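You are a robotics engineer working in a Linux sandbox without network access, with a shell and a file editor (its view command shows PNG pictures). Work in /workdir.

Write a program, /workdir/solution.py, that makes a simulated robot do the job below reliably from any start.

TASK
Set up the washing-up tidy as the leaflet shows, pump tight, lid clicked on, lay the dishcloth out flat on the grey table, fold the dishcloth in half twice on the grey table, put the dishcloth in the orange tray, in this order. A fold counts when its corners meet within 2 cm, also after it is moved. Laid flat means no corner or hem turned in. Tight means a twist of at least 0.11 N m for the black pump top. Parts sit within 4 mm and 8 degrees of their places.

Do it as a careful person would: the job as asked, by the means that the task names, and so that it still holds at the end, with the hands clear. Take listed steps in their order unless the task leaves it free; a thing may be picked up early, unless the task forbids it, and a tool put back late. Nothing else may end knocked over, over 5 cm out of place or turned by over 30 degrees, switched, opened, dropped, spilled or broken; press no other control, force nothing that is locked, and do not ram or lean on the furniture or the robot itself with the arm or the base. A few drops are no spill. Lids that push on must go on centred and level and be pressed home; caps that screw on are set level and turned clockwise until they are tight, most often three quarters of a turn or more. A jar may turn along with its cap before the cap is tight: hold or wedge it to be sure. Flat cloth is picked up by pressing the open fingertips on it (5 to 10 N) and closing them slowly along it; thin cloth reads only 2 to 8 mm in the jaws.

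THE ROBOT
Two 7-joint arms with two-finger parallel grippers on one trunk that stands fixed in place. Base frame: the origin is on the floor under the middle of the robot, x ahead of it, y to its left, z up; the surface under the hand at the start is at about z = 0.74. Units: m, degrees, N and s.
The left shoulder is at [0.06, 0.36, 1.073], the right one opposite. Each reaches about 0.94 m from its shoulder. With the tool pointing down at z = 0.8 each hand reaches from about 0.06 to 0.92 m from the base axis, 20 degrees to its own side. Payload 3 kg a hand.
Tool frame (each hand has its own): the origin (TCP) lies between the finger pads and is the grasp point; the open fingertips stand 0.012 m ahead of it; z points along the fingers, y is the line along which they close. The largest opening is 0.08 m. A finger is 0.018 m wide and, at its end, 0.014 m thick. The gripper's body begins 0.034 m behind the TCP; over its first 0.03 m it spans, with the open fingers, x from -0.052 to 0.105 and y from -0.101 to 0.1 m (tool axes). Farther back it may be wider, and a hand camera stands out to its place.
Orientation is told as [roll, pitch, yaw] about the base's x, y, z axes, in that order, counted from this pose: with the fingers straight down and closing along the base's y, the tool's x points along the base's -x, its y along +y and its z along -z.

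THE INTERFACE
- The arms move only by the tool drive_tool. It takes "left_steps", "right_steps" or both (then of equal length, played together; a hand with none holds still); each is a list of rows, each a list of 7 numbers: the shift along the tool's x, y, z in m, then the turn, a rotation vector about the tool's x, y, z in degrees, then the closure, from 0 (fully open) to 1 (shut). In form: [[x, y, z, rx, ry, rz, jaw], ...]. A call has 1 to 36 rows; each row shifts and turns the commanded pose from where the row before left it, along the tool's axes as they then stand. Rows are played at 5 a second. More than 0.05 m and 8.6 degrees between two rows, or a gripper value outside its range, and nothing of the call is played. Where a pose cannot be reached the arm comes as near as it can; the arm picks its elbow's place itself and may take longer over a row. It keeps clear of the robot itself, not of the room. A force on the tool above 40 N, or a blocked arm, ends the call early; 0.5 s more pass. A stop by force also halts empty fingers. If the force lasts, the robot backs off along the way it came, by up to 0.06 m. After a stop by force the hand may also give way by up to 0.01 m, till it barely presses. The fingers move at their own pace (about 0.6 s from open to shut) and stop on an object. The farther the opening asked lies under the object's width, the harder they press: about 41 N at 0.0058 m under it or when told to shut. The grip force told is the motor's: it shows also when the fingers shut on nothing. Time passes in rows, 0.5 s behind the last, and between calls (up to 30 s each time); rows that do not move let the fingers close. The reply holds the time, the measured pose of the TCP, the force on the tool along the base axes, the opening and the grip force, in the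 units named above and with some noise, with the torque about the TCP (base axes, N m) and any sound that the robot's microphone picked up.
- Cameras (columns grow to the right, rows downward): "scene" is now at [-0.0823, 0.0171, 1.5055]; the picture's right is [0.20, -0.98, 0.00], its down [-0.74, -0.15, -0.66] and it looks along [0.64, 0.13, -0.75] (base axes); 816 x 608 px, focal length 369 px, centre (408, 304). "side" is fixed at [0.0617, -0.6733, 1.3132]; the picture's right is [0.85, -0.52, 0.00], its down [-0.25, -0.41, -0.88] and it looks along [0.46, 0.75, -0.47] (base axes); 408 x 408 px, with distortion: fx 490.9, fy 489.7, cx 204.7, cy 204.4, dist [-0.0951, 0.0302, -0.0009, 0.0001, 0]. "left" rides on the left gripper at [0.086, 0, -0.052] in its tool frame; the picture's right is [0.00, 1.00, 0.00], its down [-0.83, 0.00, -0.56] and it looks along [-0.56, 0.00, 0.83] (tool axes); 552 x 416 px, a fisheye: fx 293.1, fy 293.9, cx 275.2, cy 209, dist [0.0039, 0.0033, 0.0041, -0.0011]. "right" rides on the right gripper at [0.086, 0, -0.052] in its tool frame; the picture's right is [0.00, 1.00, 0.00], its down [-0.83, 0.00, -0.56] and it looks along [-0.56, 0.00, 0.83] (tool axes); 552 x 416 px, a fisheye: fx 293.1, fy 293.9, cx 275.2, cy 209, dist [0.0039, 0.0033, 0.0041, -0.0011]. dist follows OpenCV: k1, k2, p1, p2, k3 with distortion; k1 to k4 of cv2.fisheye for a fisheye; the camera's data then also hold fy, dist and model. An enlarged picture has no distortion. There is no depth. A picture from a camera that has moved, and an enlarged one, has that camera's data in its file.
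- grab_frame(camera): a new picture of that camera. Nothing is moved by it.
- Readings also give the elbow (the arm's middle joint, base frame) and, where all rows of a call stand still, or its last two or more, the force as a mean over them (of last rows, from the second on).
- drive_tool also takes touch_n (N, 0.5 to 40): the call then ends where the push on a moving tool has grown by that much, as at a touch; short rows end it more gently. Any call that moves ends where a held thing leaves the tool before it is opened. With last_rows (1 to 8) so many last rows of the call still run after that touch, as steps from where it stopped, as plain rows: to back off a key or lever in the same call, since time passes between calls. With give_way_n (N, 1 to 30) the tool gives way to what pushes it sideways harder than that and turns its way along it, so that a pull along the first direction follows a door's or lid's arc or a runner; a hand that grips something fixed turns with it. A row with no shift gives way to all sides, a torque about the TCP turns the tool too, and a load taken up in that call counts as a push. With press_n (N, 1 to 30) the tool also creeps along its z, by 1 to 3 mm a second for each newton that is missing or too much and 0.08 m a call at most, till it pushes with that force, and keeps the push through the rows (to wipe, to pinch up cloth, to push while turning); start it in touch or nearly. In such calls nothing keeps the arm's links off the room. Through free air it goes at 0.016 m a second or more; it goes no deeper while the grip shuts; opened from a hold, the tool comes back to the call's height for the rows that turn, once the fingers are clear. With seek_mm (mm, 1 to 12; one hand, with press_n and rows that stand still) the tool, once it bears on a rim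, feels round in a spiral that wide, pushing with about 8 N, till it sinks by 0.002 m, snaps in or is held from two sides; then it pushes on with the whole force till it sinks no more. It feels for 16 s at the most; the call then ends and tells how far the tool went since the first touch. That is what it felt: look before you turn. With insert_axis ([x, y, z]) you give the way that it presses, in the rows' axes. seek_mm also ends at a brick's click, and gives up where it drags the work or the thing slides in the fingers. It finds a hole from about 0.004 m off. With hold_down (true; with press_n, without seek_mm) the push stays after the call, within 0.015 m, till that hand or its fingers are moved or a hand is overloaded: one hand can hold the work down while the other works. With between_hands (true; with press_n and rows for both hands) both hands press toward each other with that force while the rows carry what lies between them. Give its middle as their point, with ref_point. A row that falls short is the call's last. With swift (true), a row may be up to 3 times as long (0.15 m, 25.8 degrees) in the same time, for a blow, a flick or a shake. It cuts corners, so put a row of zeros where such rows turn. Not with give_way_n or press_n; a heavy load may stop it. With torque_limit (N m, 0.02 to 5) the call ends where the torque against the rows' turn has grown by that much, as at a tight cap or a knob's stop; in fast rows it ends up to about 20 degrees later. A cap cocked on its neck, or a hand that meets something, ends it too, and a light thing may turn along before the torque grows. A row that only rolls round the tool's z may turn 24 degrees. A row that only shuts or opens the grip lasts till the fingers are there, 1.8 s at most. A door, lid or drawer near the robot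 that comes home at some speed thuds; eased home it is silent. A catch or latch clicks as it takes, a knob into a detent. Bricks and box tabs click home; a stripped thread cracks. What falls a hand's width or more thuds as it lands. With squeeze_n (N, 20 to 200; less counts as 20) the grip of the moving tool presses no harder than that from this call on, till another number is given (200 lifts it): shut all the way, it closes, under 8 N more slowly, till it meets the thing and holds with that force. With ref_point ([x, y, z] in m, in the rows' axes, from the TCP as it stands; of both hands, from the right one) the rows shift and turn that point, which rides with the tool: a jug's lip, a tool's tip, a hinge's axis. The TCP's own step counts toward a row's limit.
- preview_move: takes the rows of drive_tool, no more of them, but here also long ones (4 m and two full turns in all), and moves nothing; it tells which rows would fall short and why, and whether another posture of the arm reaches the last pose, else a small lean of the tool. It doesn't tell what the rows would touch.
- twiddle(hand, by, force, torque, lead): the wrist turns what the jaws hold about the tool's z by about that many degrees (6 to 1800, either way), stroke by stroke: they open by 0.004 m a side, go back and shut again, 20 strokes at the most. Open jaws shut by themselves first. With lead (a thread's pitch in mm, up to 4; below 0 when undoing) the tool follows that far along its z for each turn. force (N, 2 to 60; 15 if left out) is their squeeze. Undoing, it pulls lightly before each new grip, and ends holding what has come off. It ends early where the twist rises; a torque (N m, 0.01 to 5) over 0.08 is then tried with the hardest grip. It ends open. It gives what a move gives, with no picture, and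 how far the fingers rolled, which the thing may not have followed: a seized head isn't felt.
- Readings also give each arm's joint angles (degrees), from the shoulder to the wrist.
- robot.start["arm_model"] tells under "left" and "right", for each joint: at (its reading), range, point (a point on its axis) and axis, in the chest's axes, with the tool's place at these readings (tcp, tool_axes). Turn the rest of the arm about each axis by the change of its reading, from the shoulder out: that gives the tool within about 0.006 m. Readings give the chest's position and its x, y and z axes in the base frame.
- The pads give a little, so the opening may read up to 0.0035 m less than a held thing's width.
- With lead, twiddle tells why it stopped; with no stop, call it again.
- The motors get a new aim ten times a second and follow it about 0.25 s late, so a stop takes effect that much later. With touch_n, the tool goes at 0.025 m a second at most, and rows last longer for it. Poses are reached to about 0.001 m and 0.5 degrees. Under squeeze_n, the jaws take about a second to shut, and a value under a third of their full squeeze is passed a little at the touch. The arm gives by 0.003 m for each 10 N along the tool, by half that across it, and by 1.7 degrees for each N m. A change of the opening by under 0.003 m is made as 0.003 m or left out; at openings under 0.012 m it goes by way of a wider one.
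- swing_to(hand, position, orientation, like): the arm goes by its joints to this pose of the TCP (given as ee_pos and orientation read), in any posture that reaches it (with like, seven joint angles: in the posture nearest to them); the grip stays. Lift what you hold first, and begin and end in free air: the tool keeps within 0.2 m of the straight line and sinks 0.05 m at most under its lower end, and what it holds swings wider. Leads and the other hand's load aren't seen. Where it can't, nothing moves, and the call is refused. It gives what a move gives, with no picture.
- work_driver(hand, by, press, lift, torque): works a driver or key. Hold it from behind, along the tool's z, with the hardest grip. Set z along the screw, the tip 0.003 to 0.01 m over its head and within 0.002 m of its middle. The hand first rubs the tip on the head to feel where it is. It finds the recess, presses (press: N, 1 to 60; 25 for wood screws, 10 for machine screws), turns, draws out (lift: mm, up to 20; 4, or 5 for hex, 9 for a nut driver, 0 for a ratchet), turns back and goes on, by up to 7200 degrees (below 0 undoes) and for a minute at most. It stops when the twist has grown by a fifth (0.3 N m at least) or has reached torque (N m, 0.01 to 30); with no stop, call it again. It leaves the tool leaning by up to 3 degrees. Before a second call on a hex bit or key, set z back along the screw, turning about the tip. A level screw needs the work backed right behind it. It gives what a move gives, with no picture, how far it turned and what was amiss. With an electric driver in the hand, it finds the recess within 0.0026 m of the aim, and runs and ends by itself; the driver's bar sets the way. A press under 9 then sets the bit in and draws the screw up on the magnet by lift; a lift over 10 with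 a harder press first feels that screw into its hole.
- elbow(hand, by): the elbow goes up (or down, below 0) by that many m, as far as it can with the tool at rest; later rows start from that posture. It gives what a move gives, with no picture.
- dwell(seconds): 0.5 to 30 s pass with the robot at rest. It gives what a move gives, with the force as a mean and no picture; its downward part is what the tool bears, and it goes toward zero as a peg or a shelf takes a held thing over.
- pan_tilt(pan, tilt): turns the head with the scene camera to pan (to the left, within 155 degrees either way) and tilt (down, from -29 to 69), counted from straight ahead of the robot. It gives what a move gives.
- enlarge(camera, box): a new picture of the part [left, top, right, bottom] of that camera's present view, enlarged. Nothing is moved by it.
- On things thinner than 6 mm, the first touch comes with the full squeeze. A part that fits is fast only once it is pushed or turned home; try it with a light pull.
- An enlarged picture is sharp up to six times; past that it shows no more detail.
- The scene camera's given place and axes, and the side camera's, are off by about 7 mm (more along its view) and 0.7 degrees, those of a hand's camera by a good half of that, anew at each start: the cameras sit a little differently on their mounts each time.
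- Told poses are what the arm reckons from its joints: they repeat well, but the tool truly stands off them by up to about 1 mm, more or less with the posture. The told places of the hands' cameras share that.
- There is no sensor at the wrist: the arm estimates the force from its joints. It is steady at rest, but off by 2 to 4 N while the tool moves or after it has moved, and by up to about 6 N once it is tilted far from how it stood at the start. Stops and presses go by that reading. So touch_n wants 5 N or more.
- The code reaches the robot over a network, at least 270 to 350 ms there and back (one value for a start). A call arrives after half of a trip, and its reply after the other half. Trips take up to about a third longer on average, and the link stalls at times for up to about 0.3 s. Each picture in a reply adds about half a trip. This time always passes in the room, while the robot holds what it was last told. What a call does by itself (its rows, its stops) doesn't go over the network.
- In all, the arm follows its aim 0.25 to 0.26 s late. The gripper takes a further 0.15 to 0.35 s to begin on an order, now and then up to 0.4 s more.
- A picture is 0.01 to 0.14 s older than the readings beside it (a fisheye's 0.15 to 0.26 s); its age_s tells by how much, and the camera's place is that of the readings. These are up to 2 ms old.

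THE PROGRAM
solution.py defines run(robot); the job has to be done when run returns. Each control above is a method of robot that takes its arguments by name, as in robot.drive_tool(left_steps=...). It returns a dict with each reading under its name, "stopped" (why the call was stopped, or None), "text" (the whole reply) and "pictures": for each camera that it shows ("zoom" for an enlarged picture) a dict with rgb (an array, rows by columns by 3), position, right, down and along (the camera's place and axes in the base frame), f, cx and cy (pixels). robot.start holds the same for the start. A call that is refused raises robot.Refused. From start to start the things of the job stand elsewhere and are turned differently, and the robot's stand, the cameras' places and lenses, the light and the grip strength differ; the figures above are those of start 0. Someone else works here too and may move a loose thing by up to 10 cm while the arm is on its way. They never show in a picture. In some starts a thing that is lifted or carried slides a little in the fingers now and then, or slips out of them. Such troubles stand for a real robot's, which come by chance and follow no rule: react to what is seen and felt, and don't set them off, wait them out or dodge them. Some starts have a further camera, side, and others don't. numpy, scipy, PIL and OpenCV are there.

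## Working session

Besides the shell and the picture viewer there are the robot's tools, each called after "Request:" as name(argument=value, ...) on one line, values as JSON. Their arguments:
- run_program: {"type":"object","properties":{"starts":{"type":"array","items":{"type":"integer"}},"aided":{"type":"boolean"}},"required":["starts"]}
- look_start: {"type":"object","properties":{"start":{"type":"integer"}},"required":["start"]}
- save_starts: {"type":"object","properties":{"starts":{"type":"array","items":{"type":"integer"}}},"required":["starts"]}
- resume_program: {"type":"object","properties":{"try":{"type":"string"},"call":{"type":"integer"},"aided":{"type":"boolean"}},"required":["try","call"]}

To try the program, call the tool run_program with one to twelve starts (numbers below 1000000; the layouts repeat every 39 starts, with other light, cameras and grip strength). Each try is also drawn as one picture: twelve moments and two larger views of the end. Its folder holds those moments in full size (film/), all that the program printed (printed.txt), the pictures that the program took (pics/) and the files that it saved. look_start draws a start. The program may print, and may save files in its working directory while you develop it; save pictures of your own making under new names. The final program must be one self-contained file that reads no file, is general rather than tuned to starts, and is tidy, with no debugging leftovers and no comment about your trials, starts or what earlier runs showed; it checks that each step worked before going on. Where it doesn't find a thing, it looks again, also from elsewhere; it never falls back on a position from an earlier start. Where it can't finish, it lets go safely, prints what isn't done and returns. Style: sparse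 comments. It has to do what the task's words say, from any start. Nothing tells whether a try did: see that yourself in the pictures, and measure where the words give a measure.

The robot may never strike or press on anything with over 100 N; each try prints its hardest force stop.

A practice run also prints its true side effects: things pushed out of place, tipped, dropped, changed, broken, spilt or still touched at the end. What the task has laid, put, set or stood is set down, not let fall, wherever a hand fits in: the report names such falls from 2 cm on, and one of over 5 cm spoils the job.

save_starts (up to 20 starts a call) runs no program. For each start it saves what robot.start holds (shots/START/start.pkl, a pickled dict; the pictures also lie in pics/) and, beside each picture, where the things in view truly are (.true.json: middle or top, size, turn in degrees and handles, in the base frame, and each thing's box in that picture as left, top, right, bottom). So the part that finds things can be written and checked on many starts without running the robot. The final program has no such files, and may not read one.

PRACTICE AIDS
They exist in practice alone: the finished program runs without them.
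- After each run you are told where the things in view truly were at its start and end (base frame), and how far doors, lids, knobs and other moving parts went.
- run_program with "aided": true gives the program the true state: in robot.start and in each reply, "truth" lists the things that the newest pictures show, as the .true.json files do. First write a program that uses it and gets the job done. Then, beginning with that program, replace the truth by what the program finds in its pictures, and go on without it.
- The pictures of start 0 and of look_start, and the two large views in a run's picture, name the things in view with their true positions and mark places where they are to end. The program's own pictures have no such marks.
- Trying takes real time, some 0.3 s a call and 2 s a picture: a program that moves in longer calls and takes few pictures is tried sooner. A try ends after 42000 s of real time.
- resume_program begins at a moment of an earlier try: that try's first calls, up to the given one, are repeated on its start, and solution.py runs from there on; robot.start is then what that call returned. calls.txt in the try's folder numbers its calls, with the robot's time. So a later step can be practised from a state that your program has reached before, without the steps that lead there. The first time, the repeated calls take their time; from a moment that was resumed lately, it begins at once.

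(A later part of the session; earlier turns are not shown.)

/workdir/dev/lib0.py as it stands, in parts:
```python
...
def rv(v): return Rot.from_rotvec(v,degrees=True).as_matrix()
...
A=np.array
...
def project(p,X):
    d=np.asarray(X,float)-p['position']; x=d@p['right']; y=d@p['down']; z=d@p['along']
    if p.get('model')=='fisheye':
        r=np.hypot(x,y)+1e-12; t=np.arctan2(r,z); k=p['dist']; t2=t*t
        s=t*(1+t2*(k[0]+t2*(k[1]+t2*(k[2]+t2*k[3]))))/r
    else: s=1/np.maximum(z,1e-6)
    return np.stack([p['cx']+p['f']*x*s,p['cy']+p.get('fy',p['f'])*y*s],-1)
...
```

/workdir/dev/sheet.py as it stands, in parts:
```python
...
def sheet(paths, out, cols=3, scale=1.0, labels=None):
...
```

View /workdir/dev/v/a.png

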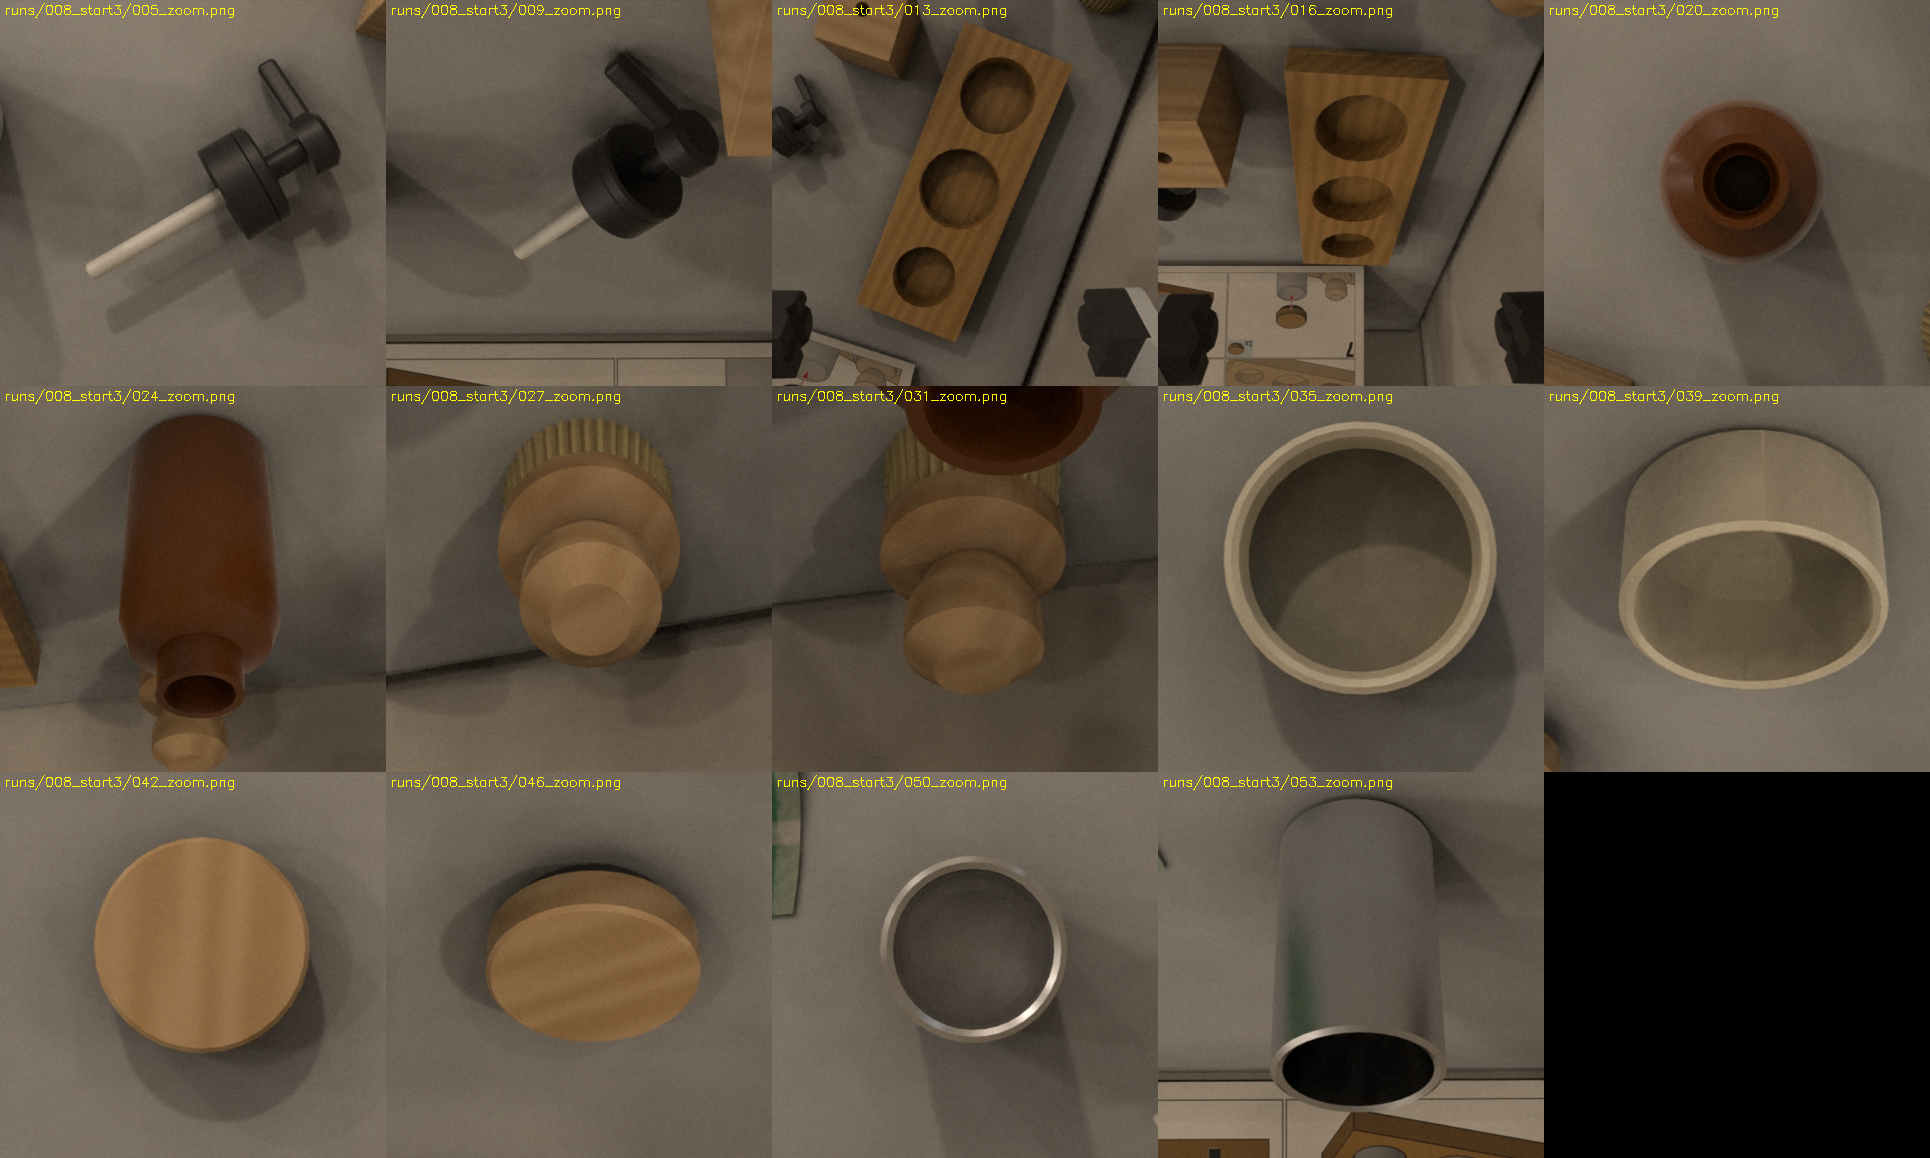

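View /workdir/dev/v/b.png

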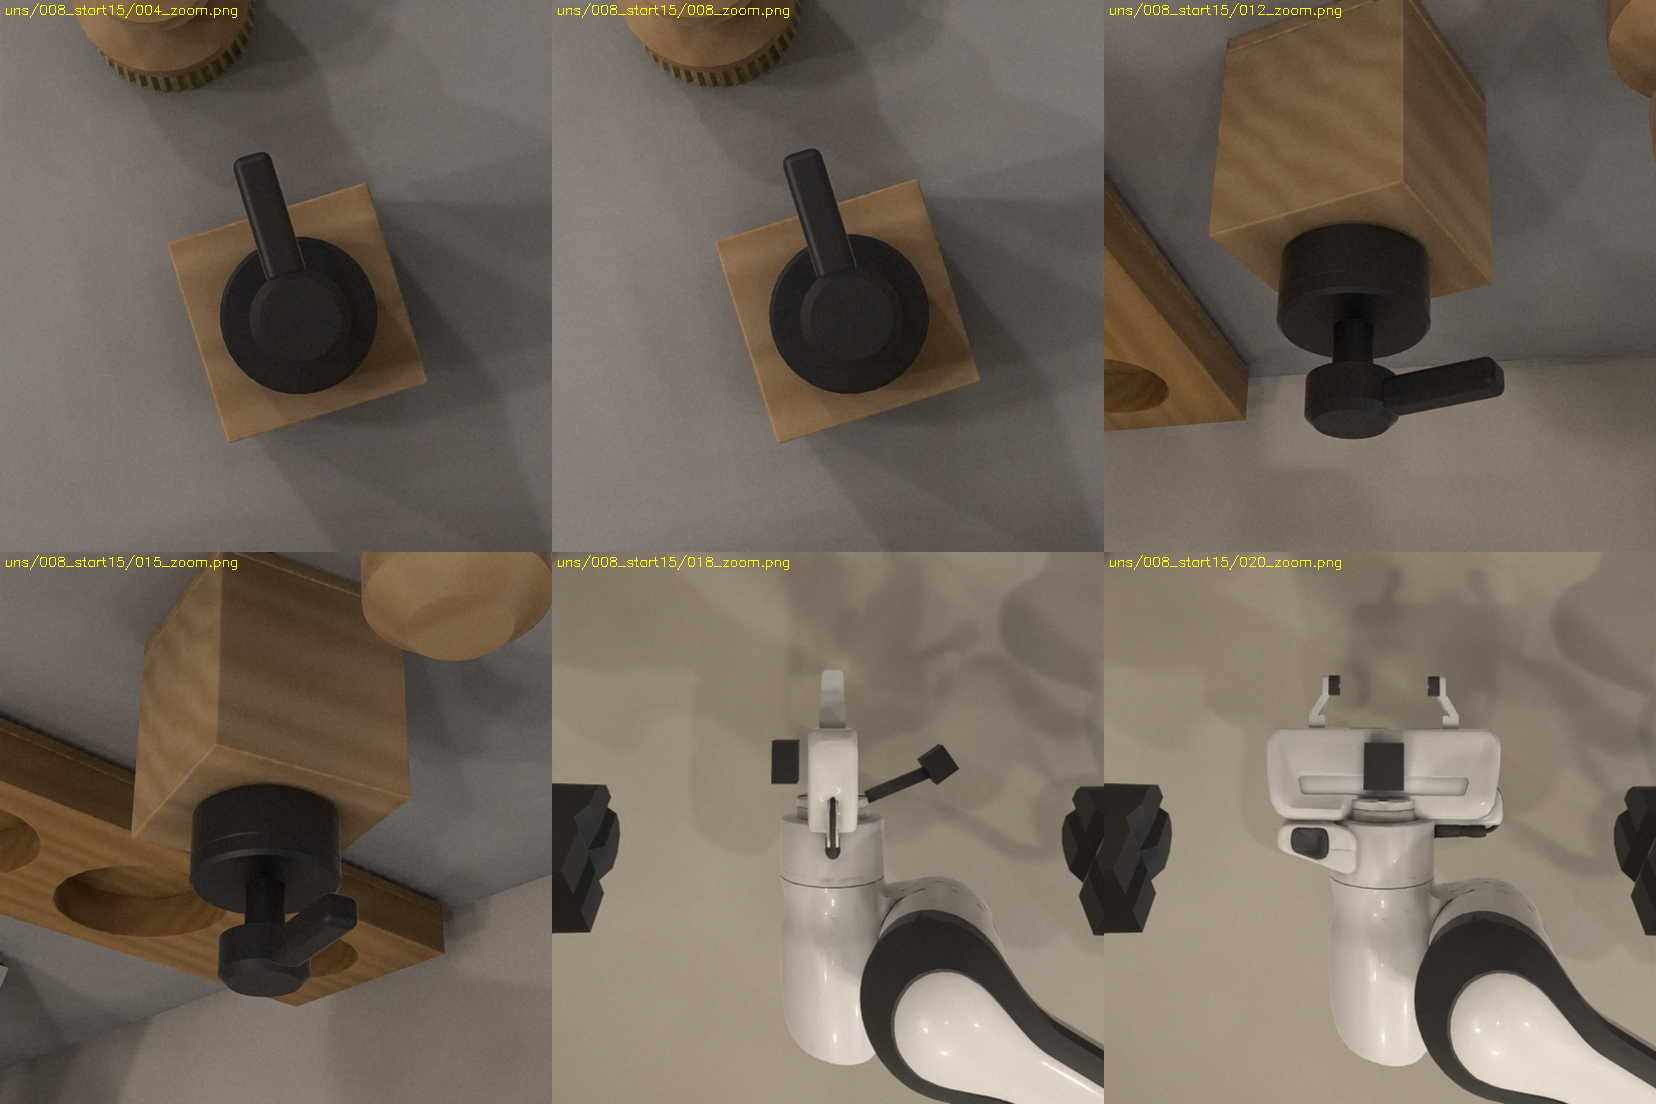

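```bash
cd /workdir; cat > dev/pic.py <<'E'
import json,cv2,numpy as np
def load(path):
    p=json.load(open(path[:-4]+'.json'))
    for k in('position','right','down','along','dist'):
        if k in p: p[k]=np.array(p[k],float)
    p['rgb']=cv2.imread(path)[...,::-1].copy(); return p
E
python3 - <<'E'
import sys; sys.path.insert(0,'/workdir/dev')
from lib0 import *; from pic import load; from sheet import sheet
def plane(p,o,u,v,hu,hv,res,grid=0.01):
    U=np.arange(-hu,hu,res); V=np.arange(hv[1],hv[0],-res)
    X=A(o)+U[None,:,None]*A(u)+V[:,None,None]*A(v); uv=project(p,X).astype(np.float32)
    im=cv2.remap(p['rgb'],uv[...,0],uv[...,1],cv2.INTER_CUBIC); im=(255*(im/255.)**0.6).astype(np.uint8)[...,::-1].copy()
    for a in np.arange(-0.2,0.2,grid):
        for c in np.arange(-0.2,0.2,grid):
            q=(int(round((a+hu)/res)),int(round((hv[1]-c)/res))); cv2.circle(im,q,2 if abs(a)<1e-6 or abs(c)<1e-6 else 1,(255,255,0),-1)
    return im
d='runs/008_start3/pics/%03d_zoom.png'
def side(p,o,hu,hv,res):
    w=A(o)-p['position']; u=A([w[1],-w[0],0]); u/=np.linalg.norm(u); return plane(p,o,u,[0,0,1],hu,hv,res)
ims=[plane(load(d%5),[0.602,0.292,0.757],[-np.sin(np.radians(-131)),np.cos(np.radians(-131)),0],[np.cos(np.radians(-131)),np.sin(np.radians(-131)),0],0.06,(-0.04,0.04),0.0002),
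 side(load(d%24),[0.401,0.389,0.74],0.04,(-0.02,0.12),0.00025),side(load(d%31),[0.424,0.495,0.74],0.04,(-0.02,0.09),0.0002),
 side(load(d%46),[0.448,0.202,0.74],0.04,(-0.02,0.04),0.0002),side(load('runs/008_start15/pics/012_zoom.png'),[0.54,0.365,0.796],0.05,(-0.02,0.06),0.0002),
 plane(load(d%13),[0.598,0.44,0.762],[np.cos(np.radians(-4)),np.sin(np.radians(-4)),0],[np.sin(np.radians(4)),np.cos(np.radians(4)),0],0.12,(-0.05,0.05),0.0004)]
sheet(ims,'dev/v/a.png',3)
def radial(p,o,rs):
    best=None
    th=np.linspace(0,2*np.pi,90,endpoint=False); g=p['rgb'].astype(np.float32)
    def prof(c):
        X=A(c)+rs[:,None,None]*np.stack([np.cos(th),np.sin(th),0*th],-1)[None]; uv=project(p,X).astype(np.float32)
        I=cv2.remap(g,uv[...,0],uv[...,1],cv2.INTER_LINEAR); return np.linalg.norm(np.diff(I,axis=0),axis=-1).mean(1)
    c=A(o,float)
    for s in(0.001,0.00025):
        c=max(([c+[i*s,j*s,0] for i in range(-6,7) for j in range(-6,7)]),key=lambda q:prof(q).max())
    f=prof(c); pk=[i for i in range(1,len(f)-1) if f[i]>f[i-1] and f[i]>=f[i+1] and f[i]>0.3*f.max()]
    return np.round(c-o,4),[(round(float(rs[i]+rs[i+1])*500,1),round(float(f[i]),1)) for i in pk]
rs=np.arange(0.005,0.034,0.0002)
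print('bottle',radial(load(d%20),[0.401,0.389,0.838],rs[:55])); print('dish',radial(load(d%35),[0.36,0.129,0.768],rs)); print('lid',radial(load(d%42),[0.448,0.202,0.757],rs)); print('tin',radial(load(d%50),[0.612,0.201,0.815],rs))
for k in(-0.067,0,0.067): print('well',k,radial(load(d%13),[0.598+k,0.44-0.07*k,0.762],rs[60:]))
for n,o in((39,[0.36,0.129,0.768]),(46,[0.448,0.202,0.757]),(53,[0.612,0.201,0.815]),(24,[0.401,0.389,0.838])): print(n,radial(load(d%n),o,rs))
L=pickle.load(open('runs/008_start15/rec.pkl','rb'))+pickle.load(open('runs/008_start3/rec.pkl','rb'))
last=None
for n,kw,r in L:
    if 'left_ee_pos' in r and (last is None or np.abs(A(r['left_joint angles'])-last).max()>8):
        last=A(r['left_joint angles']); print(np.round(r['left_ee_pos'],2),np.round(r['left_orientation']),np.round(last).astype(int),np.round(r['left_elbow'],2),(r['stopped'] or '')[:70])
E
```

```text
bottle (array([-0.0032, -0.0015,  0.    ]), [(7.1, 7.5), (7.9, 6.8), (10.1, 17.7), (12.7, 9.4)])
dish (array([-0.0045, -0.001 ,  0.    ]), [(24.3, 26.6), (25.9, 22.2), (27.3, 47.2)])
lid (array([-0.0042, -0.001 ,  0.    ]), [(21.1, 16.4), (21.9, 22.4)])
tin (array([-0.004, -0.001,  0.   ]), [(18.5, 60.0), (20.1, 35.0)])
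well -0.067 (array([-0.0052, -0.0022,  0.    ]), [(25.5, 12.5)])
well 0 (array([-0.0035, -0.002 ,  0.    ]), [(28.3, 9.4)])
well 0.067 (array([-0.0025, -0.0018,  0.    ]), [(22.5, 13.0)])
39 (array([-0.0035, -0.0075,  0.    ]), [(23.9, 20.7), (24.7, 6.7), (26.9, 17.3)])
46 (array([-0.0062, -0.0053,  0.    ]), [(5.3, 3.4), (5.9, 3.4), (6.7, 3.3), (7.3, 3.4), (8.5, 3.4), (9.5, 3.3), (10.3, 3.3), (10.9, 3.2), (16.1, 3.2), (16.9, 3.3), (17.5, 4.3), (18.1, 4.0), (18.7, 4.1), (19.1, 4.0), (19.5, 4.1), (19.9, 3.9), (20.3, 4.0), (20.7, 3.8), (21.7, 3.6), (22.1, 3.9), (22.9, 3.9), (23.3, 4.1), (23.7, 4.0), (24.3, 5.4), (24.9, 4.3), (25.5, 5.1), (26.5, 3.4), (26.9, 3.4), (27.9, 3.3), (28.5, 3.6), (29.1, 3.6), (29.9, 3.6), (30.5, 3.8), (31.3, 3.9), (32.3, 10.7), (33.5, 5.8)])
53 (array([-0.0075,  0.0008,  0.    ]), [(14.3, 10.2), (17.9, 7.9), (18.5, 7.8), (19.5, 6.5), (20.9, 18.0), (23.7, 7.0), (24.1, 7.1)])
24 (array([0.0045, 0.0047, 0.    ]), [(5.3, 2.5), (6.3, 3.1), (6.9, 3.2), (7.9, 3.2), (8.5, 2.9), (9.1, 3.0), (9.5, 2.6), (9.9, 2.7), (10.7, 2.8), (11.5, 2.7), (12.3, 2.6), (12.7, 2.5), (13.1, 2.5), (13.9, 2.5), (14.3, 2.6), (15.1, 2.5), (15.9, 2.5), (16.7, 2.6), (17.3, 2.5), (17.7, 2.4), (18.3, 2.6), (18.9, 2.7), (19.3, 2.7), (19.7, 2.8), (20.3, 2.4), (20.7, 2.7), (21.1, 2.7), (21.5, 2.9), (21.9, 2.6), (22.3, 2.4), (22.7, 2.5), (23.3, 2.9), (24.1, 2.9), (25.3, 3.4), (26.3, 2.6), (26.9, 2.6), (28.1, 2.6), (28.5, 2.5), (28.9, 2.4), (29.5, 2.4), (30.7, 6.1), (31.9, 3.7), (32.5, 3.7), (33.3, 3.4)])
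[0.39 0.4  1.  ] [0. 0. 0.] [-11 -35   4 162   3  53 -10] [-0.05  0.33  1.38] 
[0.57 0.36 0.98] [ 0. 34.  0.] [ -8  21   9 102  -3  91   2] [0.25 0.37 1.34] 
[0.57 0.36 0.98] [ 1. 34.  0.] [-36  26  41 102 -13  92  11] [0.25 0.43 1.33] stopped in row 1 (left hand): the arm was blocked (forearm on somethin
[0.51 0.23 0.93] [ -0. -26.  80.] [111  56 -87 138  39  53  75] [0.04 0.08 1.25] 
[0.43 0.26 0.92] [  0. -28.  45.] [134  45 -96 163  44  25  42] [-0.03  0.15  1.3 ] 
[0.5  0.3  1.05] [ 0. -0.  0.] [ 134   26 -129  139   23   60  -10] [0.04 0.25 1.38] 
[0.5  0.3  1.05] [ -0.  -0. -90.] [ 138   24 -133  139   20   60  -99] [0.04 0.26 1.38] 
[0.5  0.3  1.05] [ -1.  -0. 149.] [ 164   18 -157  140    8   57 -209] [0.04 0.32 1.4 ] 
[0.5  0.39 1.05] [ -4.  -3. 154.] [ 160   17 -162  140   -1   57 -209] [0.05 0.33 1.4 ] 
[0.4  0.4  0.98] [ 0.  0. -0.] [ -8 -30   2 162   2  48  -8] [-0.02  0.34  1.39] 
[0.64 0.31 0.93] [ 0. 34. 20.] [-4 35  7 88  8 90 20] [0.31 0.37 1.29] 
[0.48 0.29 0.89] [  0. -21.   0.] [-10  -2  11 161 -44   0  45] [0.13 0.36 1.39] 
[0.62 0.44 0.93] [-1. 28. 18.] [-8 29 -2 96  6 82  6] [0.28 0.39 1.31] stopped in row 8 (left hand): the force on the tool passed its limit a
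[0.48 0.44 0.89] [ -0. -21.   0.] [ -1  -1  -1 160  50   1 -52] [0.14 0.36 1.39] 
[0.44 0.4  0.97] [ 0. 34. 20.] [-15   0   6 133   6  81   8] [0.14 0.37 1.39] 
[0.38 0.28 0.94] [  0. -16.  80.] [-12 -28  36 166   1  40 100] [-0.02  0.29  1.38] 
[0.41 0.43 0.95] [ 0. 16. 79.] [-14 -16  -2 156  18  49  50] [0.05 0.36 1.4 ] stopped in row 6 (left hand): the arm was blocked; the commanded pose 
[0.4  0.39 0.92] [  0. -16.  80.] [-24 -22  26 167 -13  31  92] [0.03 0.31 1.39] 
[0.4  0.14 0.93] [-0. 34. 20.] [  6   2  17 137  24  68  29] [0.15 0.33 1.39] 
[0.34 0.02 0.9 ] [ -0. -16.  80.] [-40 -47  95 138  42  59 103] [-0.07  0.14  1.28] 
[0.49 0.22 0.93] [ 0. 34. 20.] [-109  -26  117  122   36   84    7] [0.19 0.22 1.34] 
[0.43 0.09 0.9 ] [ -0. -16.  80.] [-56 -45  98 138  40  52  92] [-0.    0.12  1.29] 
[0.65 0.22 0.96] [-0. 34. 20.] [-138  -47  132   79   42  103   10] [0.3  0.23 1.25] 
[0.49 0.2  0.91] [  0. -21.  -0.] [-56 -12  83 157  17   6  12] [0.1  0.27 1.38] 
```

View /workdir/dev/v/a.png

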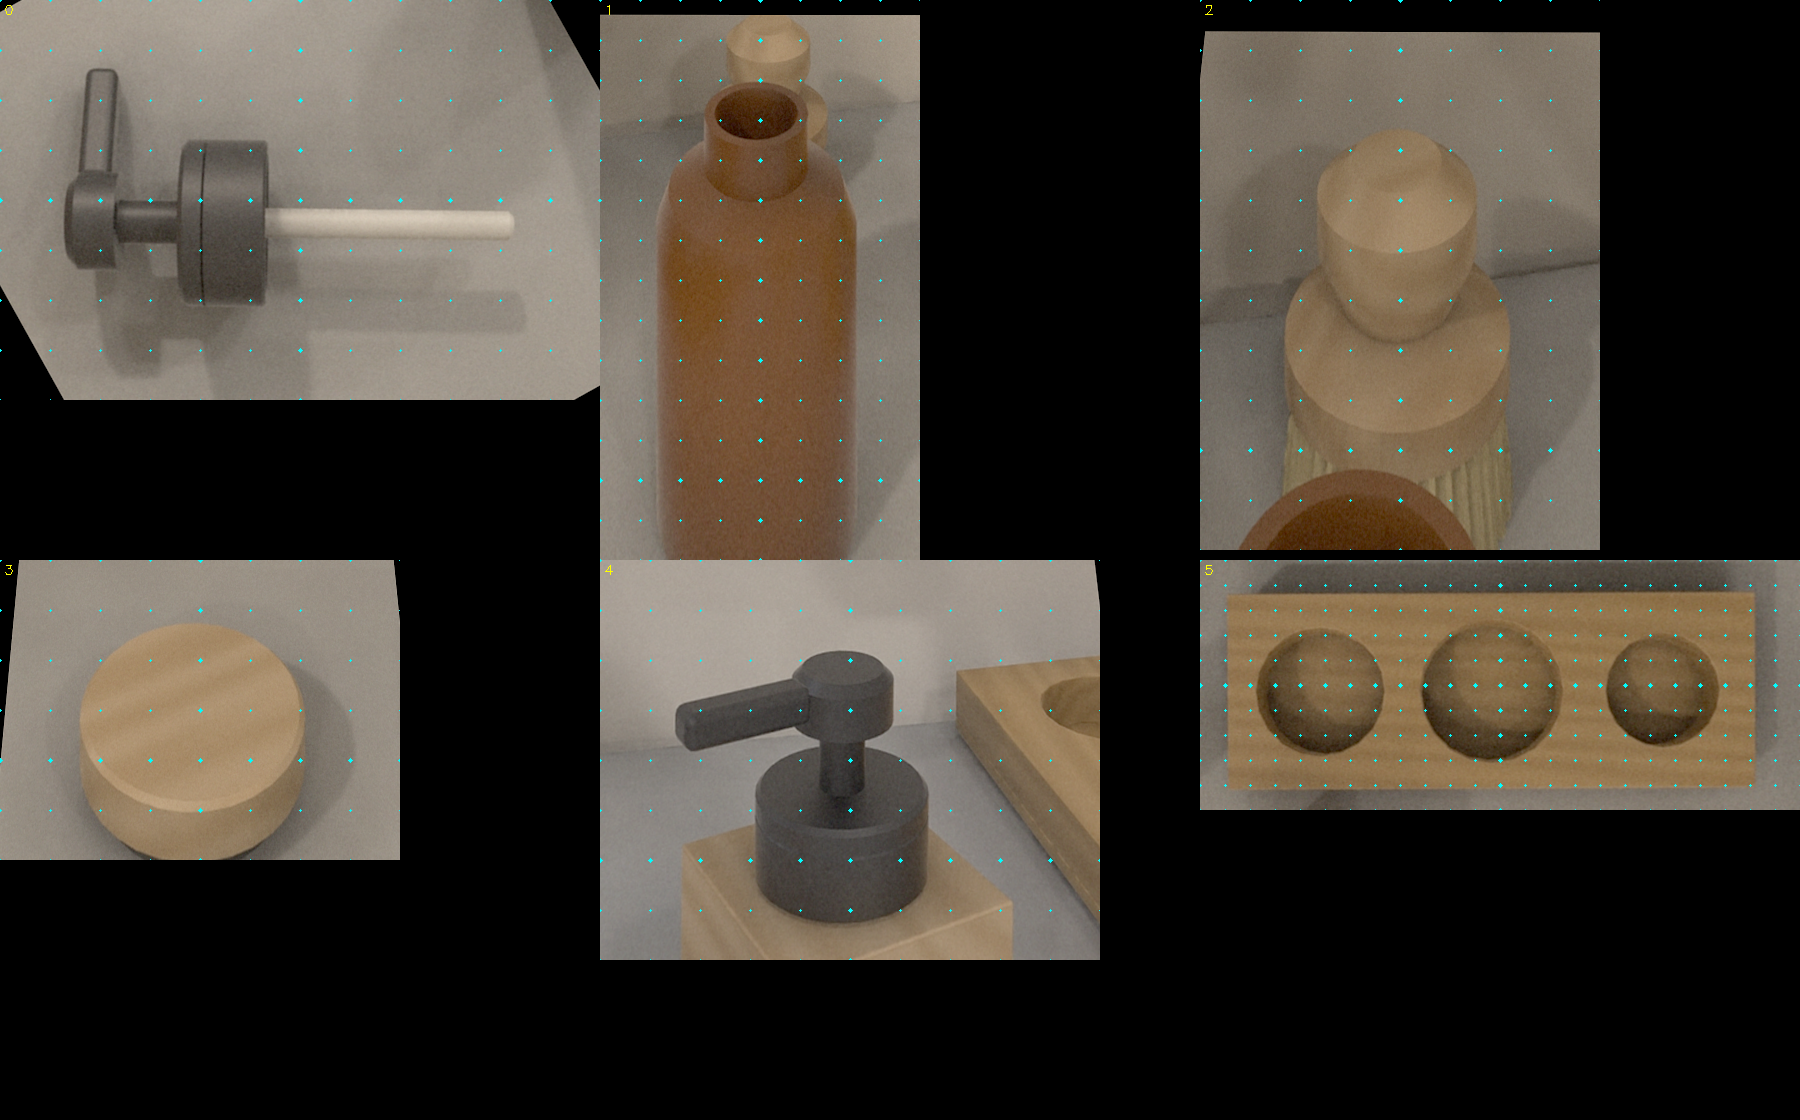

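```bash
cd /workdir; cat > dev/kin0.py <<'E'
import numpy as np
from scipy.spatial.transform import Rotation as Rot
class Kin:
    def __init__(s,m,chest):
        s.at=np.radians(m['at']); s.lim=np.radians(m['range']); s.pt=np.array(m['point'])+chest; s.ax=np.array(m['axis']); s.ax/=np.linalg.norm(s.ax,axis=1)[:,None]
        s.tcp=np.array(m['tcp'])+chest; s.R=np.array(m['tool_axes']).T
    def fk(s,q):
        R=np.eye(3); t=np.zeros(3); P=[];Ax=[]
        for i in range(7):
            p=R@s.pt[i]+t; a=R@s.ax[i]; P.append(p);Ax.append(a)
            Q=Rot.from_rotvec(a*(q[i]-s.at[i])).as_matrix(); R=Q@R; t=Q@(t-p)+p
        return R@s.tcp+t,R@s.R,np.array(P),np.array(Ax)
    def step(s,q,p,R,W=None):
        for _ in range(4):
            x,Q,P,Ax=s.fk(q); J=np.vstack([np.cross(Ax,x-P).T,Ax.T]); e=np.r_[p-x,Rot.from_matrix(R@Q.T).as_rotvec()]
            Wi=np.eye(7) if W is None else np.diag(W)
            q=q+Wi@J.T@np.linalg.solve(J@Wi@J.T+1e-5*np.eye(6),e)
        return q
E
python3 - <<'E'
import sys; sys.path.insert(0,'/workdir/dev')
from lib0 import *; from kin0 import Kin
np.set_printoptions(linewidth=200,suppress=True)
for f in('runs/008_start15/rec.pkl','runs/008_start3/rec.pkl'):
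    L=pickle.load(open(f,'rb')); st=L[0][2]; K=Kin(st['arm_model']['left'],A(st['chest position']))
    for n,kw,r in L[1:]:
        if n=='drive_tool' and 'left_steps' in kw and len(kw['left_steps'])>1:
            q=np.radians(st['left_joint angles']); p,R,_,_=K.fk(q); e=p-st['left_ee_pos']; mx=0
            for row in kw['left_steps']:
                for k in range(2):
                    p=p+R@A(row[:3])/2; R=R@rv(A(row[3:6])/2); q0=q; q=K.step(q,p,R); mx=max(mx,np.abs(q-q0).max()*2)
            print(np.round(e*1000),len(kw['left_steps']),round(r['t']-st['t'],1),np.round(np.degrees(q)).astype(int),np.round(r['left_joint angles']).astype(int),round(np.degrees(mx)),(r['stopped'] or '')[:50])
        if 'left_ee_pos' in r: st=r
E
```

```text
[0. 0. 1.] 5 1.9 [ -9  21  10 103  -3  91   2] [ -8  21   9 102  -3  91   2] 15 
[-0. -0.  1.] 8 2.4 [  2 -23   2 181  13  -4  -9] [-36  26  41 102 -13  92  11] 15 stopped in row 1 (left hand): the arm was blocked 
[ 0.  1. -0.] 13 6.2 [-21   6  44 137 -38  52 131] [111  56 -87 138  39  53  75] 12 
[0. 0. 0.] 5 2.5 [134  45 -96 163  44  25  42] [134  45 -96 163  44  25  42] 7 
[-0.  0. -0.] 13 4.1 [ 135   25 -130  139   22   60   -9] [ 134   26 -129  139   23   60  -10] 5 
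[-0. -0. -1.] 12 3.8 [ 150   20 -144  140   14   58  -93] [ 138   24 -133  139   20   60  -99] 7 
[0. 1. 0.] 23 4.5 [ 166   18 -159  140    7   57 -268] [ 164   18 -157  140    8   57 -209] 8 
[-0.  0.  0.] 5 1.1 [ 154   14 -171  138    2   56 -229] [ 163   18 -157  140    7   57 -209] 4 
[ 0. -0.  0.] 36 1.8 [ 156   16 -167  139    3   56 -224] [ 164   17 -159  140    5   57 -209] 0 
[-0.  1.  0.] 36 1.8 [ 157   15 -170  138    1   56 -224] [ 162   17 -159  140    5   57 -209] 0 
[-0.  0. -0.] 2 2.0 [ 162   17 -160  140    5   57 -210] [ 162   17 -159  140    4   57 -209] 0 
[ 0.  0. -0.] 2 2.2 [ 159   17 -164  140    3   57 -216] [ 164   17 -162  140    2   57 -208] 3 
[ 0. -0.  0.] 20 1.8 [ 182   17 -186  140   -2   57 -364] [ 164   17 -162  139    2   57 -208] 8 
[0. 0. 0.] 36 2.2 [ 156   14 -172  137   -2   56 -223] [ 162   16 -162  139    1   57 -209] 0 
[ 0. -1. -0.] 15 1.7 [ 159   16 -166  139   -1   56 -215] [ 161   16 -162  139    0   57 -209] 0 
[-0. -0. -0.] 7 3.0 [-5 35  7 88  8 89 20] [-4 35  7 88  8 90 20] 15 
[ 0.  1. -0.] 8 3.5 [-10   0   9 159 -52   0  51] [-10  -2  11 161 -44   0  45] 64 
[-0.  1. -0.] 8 3.5 [-11  37  -1  85   5  92   7] [-8 29 -2 96  6 82  6] 58 stopped in row 8 (left hand): the force on the too
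[ 0.  1. -0.] 7 3.1 [ -3   0   2 158  57   0 -59] [ -1  -1  -1 160  50   1 -52] 60 
[0. 0. 1.] 8 3.1 [-11   1   2 132   6  81   8] [-15   0   6 133   6  81   8] 52 
[-0. -0.  0.] 10 3.4 [-15 -27  39 165   2  40  99] [-12 -28  36 166   1  40 100] 12 
[ 0.  0. -0.] 7 3.4 [-21   2 -14 136  25  70  30] [-14 -16  -2 156  18  49  50] 12 stopped in row 6 (left hand): the arm was blocked;
[-0. -0.  0.] 5 2.5 [-24 -21  26 167 -13  31  92] [-24 -22  26 167 -13  31  92] 10 
[0. 0. 0.] 10 3.4 [  6   1  17 138  24  69  29] [  6   2  17 137  24  68  29] 9 
[-0. -0.  0.] 10 4.9 [ 18   6  35 140 -20  49 148] [-40 -47  95 138  42  59 103] 15 
[ 0. -0.  0.] 10 3.5 [-111  -27  119  121   37   83    7] [-109  -26  117  122   36   84    7] 14 
[-0.  1. -0.] 10 3.4 [-57 -46  99 137  41  53  91] [-56 -45  98 138  40  52  92] 9 
[-0.  0. -0.] 10 3.4 [-140  -47  134   78   41  102   11] [-138  -47  132   79   42  103   10] 13 
[-0. -0.  0.] 8 2.9 [-60 -13  89 156  24   6   7] [-56 -12  83 157  17   6  12] 14 
```

```bash
cd /workdir; python3 - <<'E'
import sys; sys.path.insert(0,'/workdir/dev')
from lib0 import *; from pic import load; from sheet import sheet
def plane(p,o,u,v,hu,hv,res,grid=0.02):
    U=np.arange(-hu,hu,res); V=np.arange(hv[1],hv[0],-res)
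    X=A(o)+U[None,:,None]*A(u)+V[:,None,None]*A(v); uv=project(p,X).astype(np.float32)
    im=cv2.remap(p['rgb'],uv[...,0],uv[...,1],cv2.INTER_CUBIC)[...,::-1].copy()
    for a in np.arange(-0.3,0.3,grid):
        for c in np.arange(-0.3,0.4,grid):
            q=(int(round((a+hu)/res)),int(round((hv[1]-c)/res))); cv2.circle(im,q,2 if abs(a)<1e-6 or abs(c)<1e-6 else 1,(0,0,255),-1)
    return im
d='runs/008_start15/pics/%03d_zoom.png'
sheet([plane(load(d%18),[0.5,0.3,1.05],[1,0,0],[0,0,1],0.15,(-0.03,0.31),0.0005),plane(load(d%20),[0.5,0.3,1.05],[1,0,0],[0,0,1],0.15,(-0.03,0.31),0.0005)],'dev/v/a.png',2)
E
```

```text
(no output)
```

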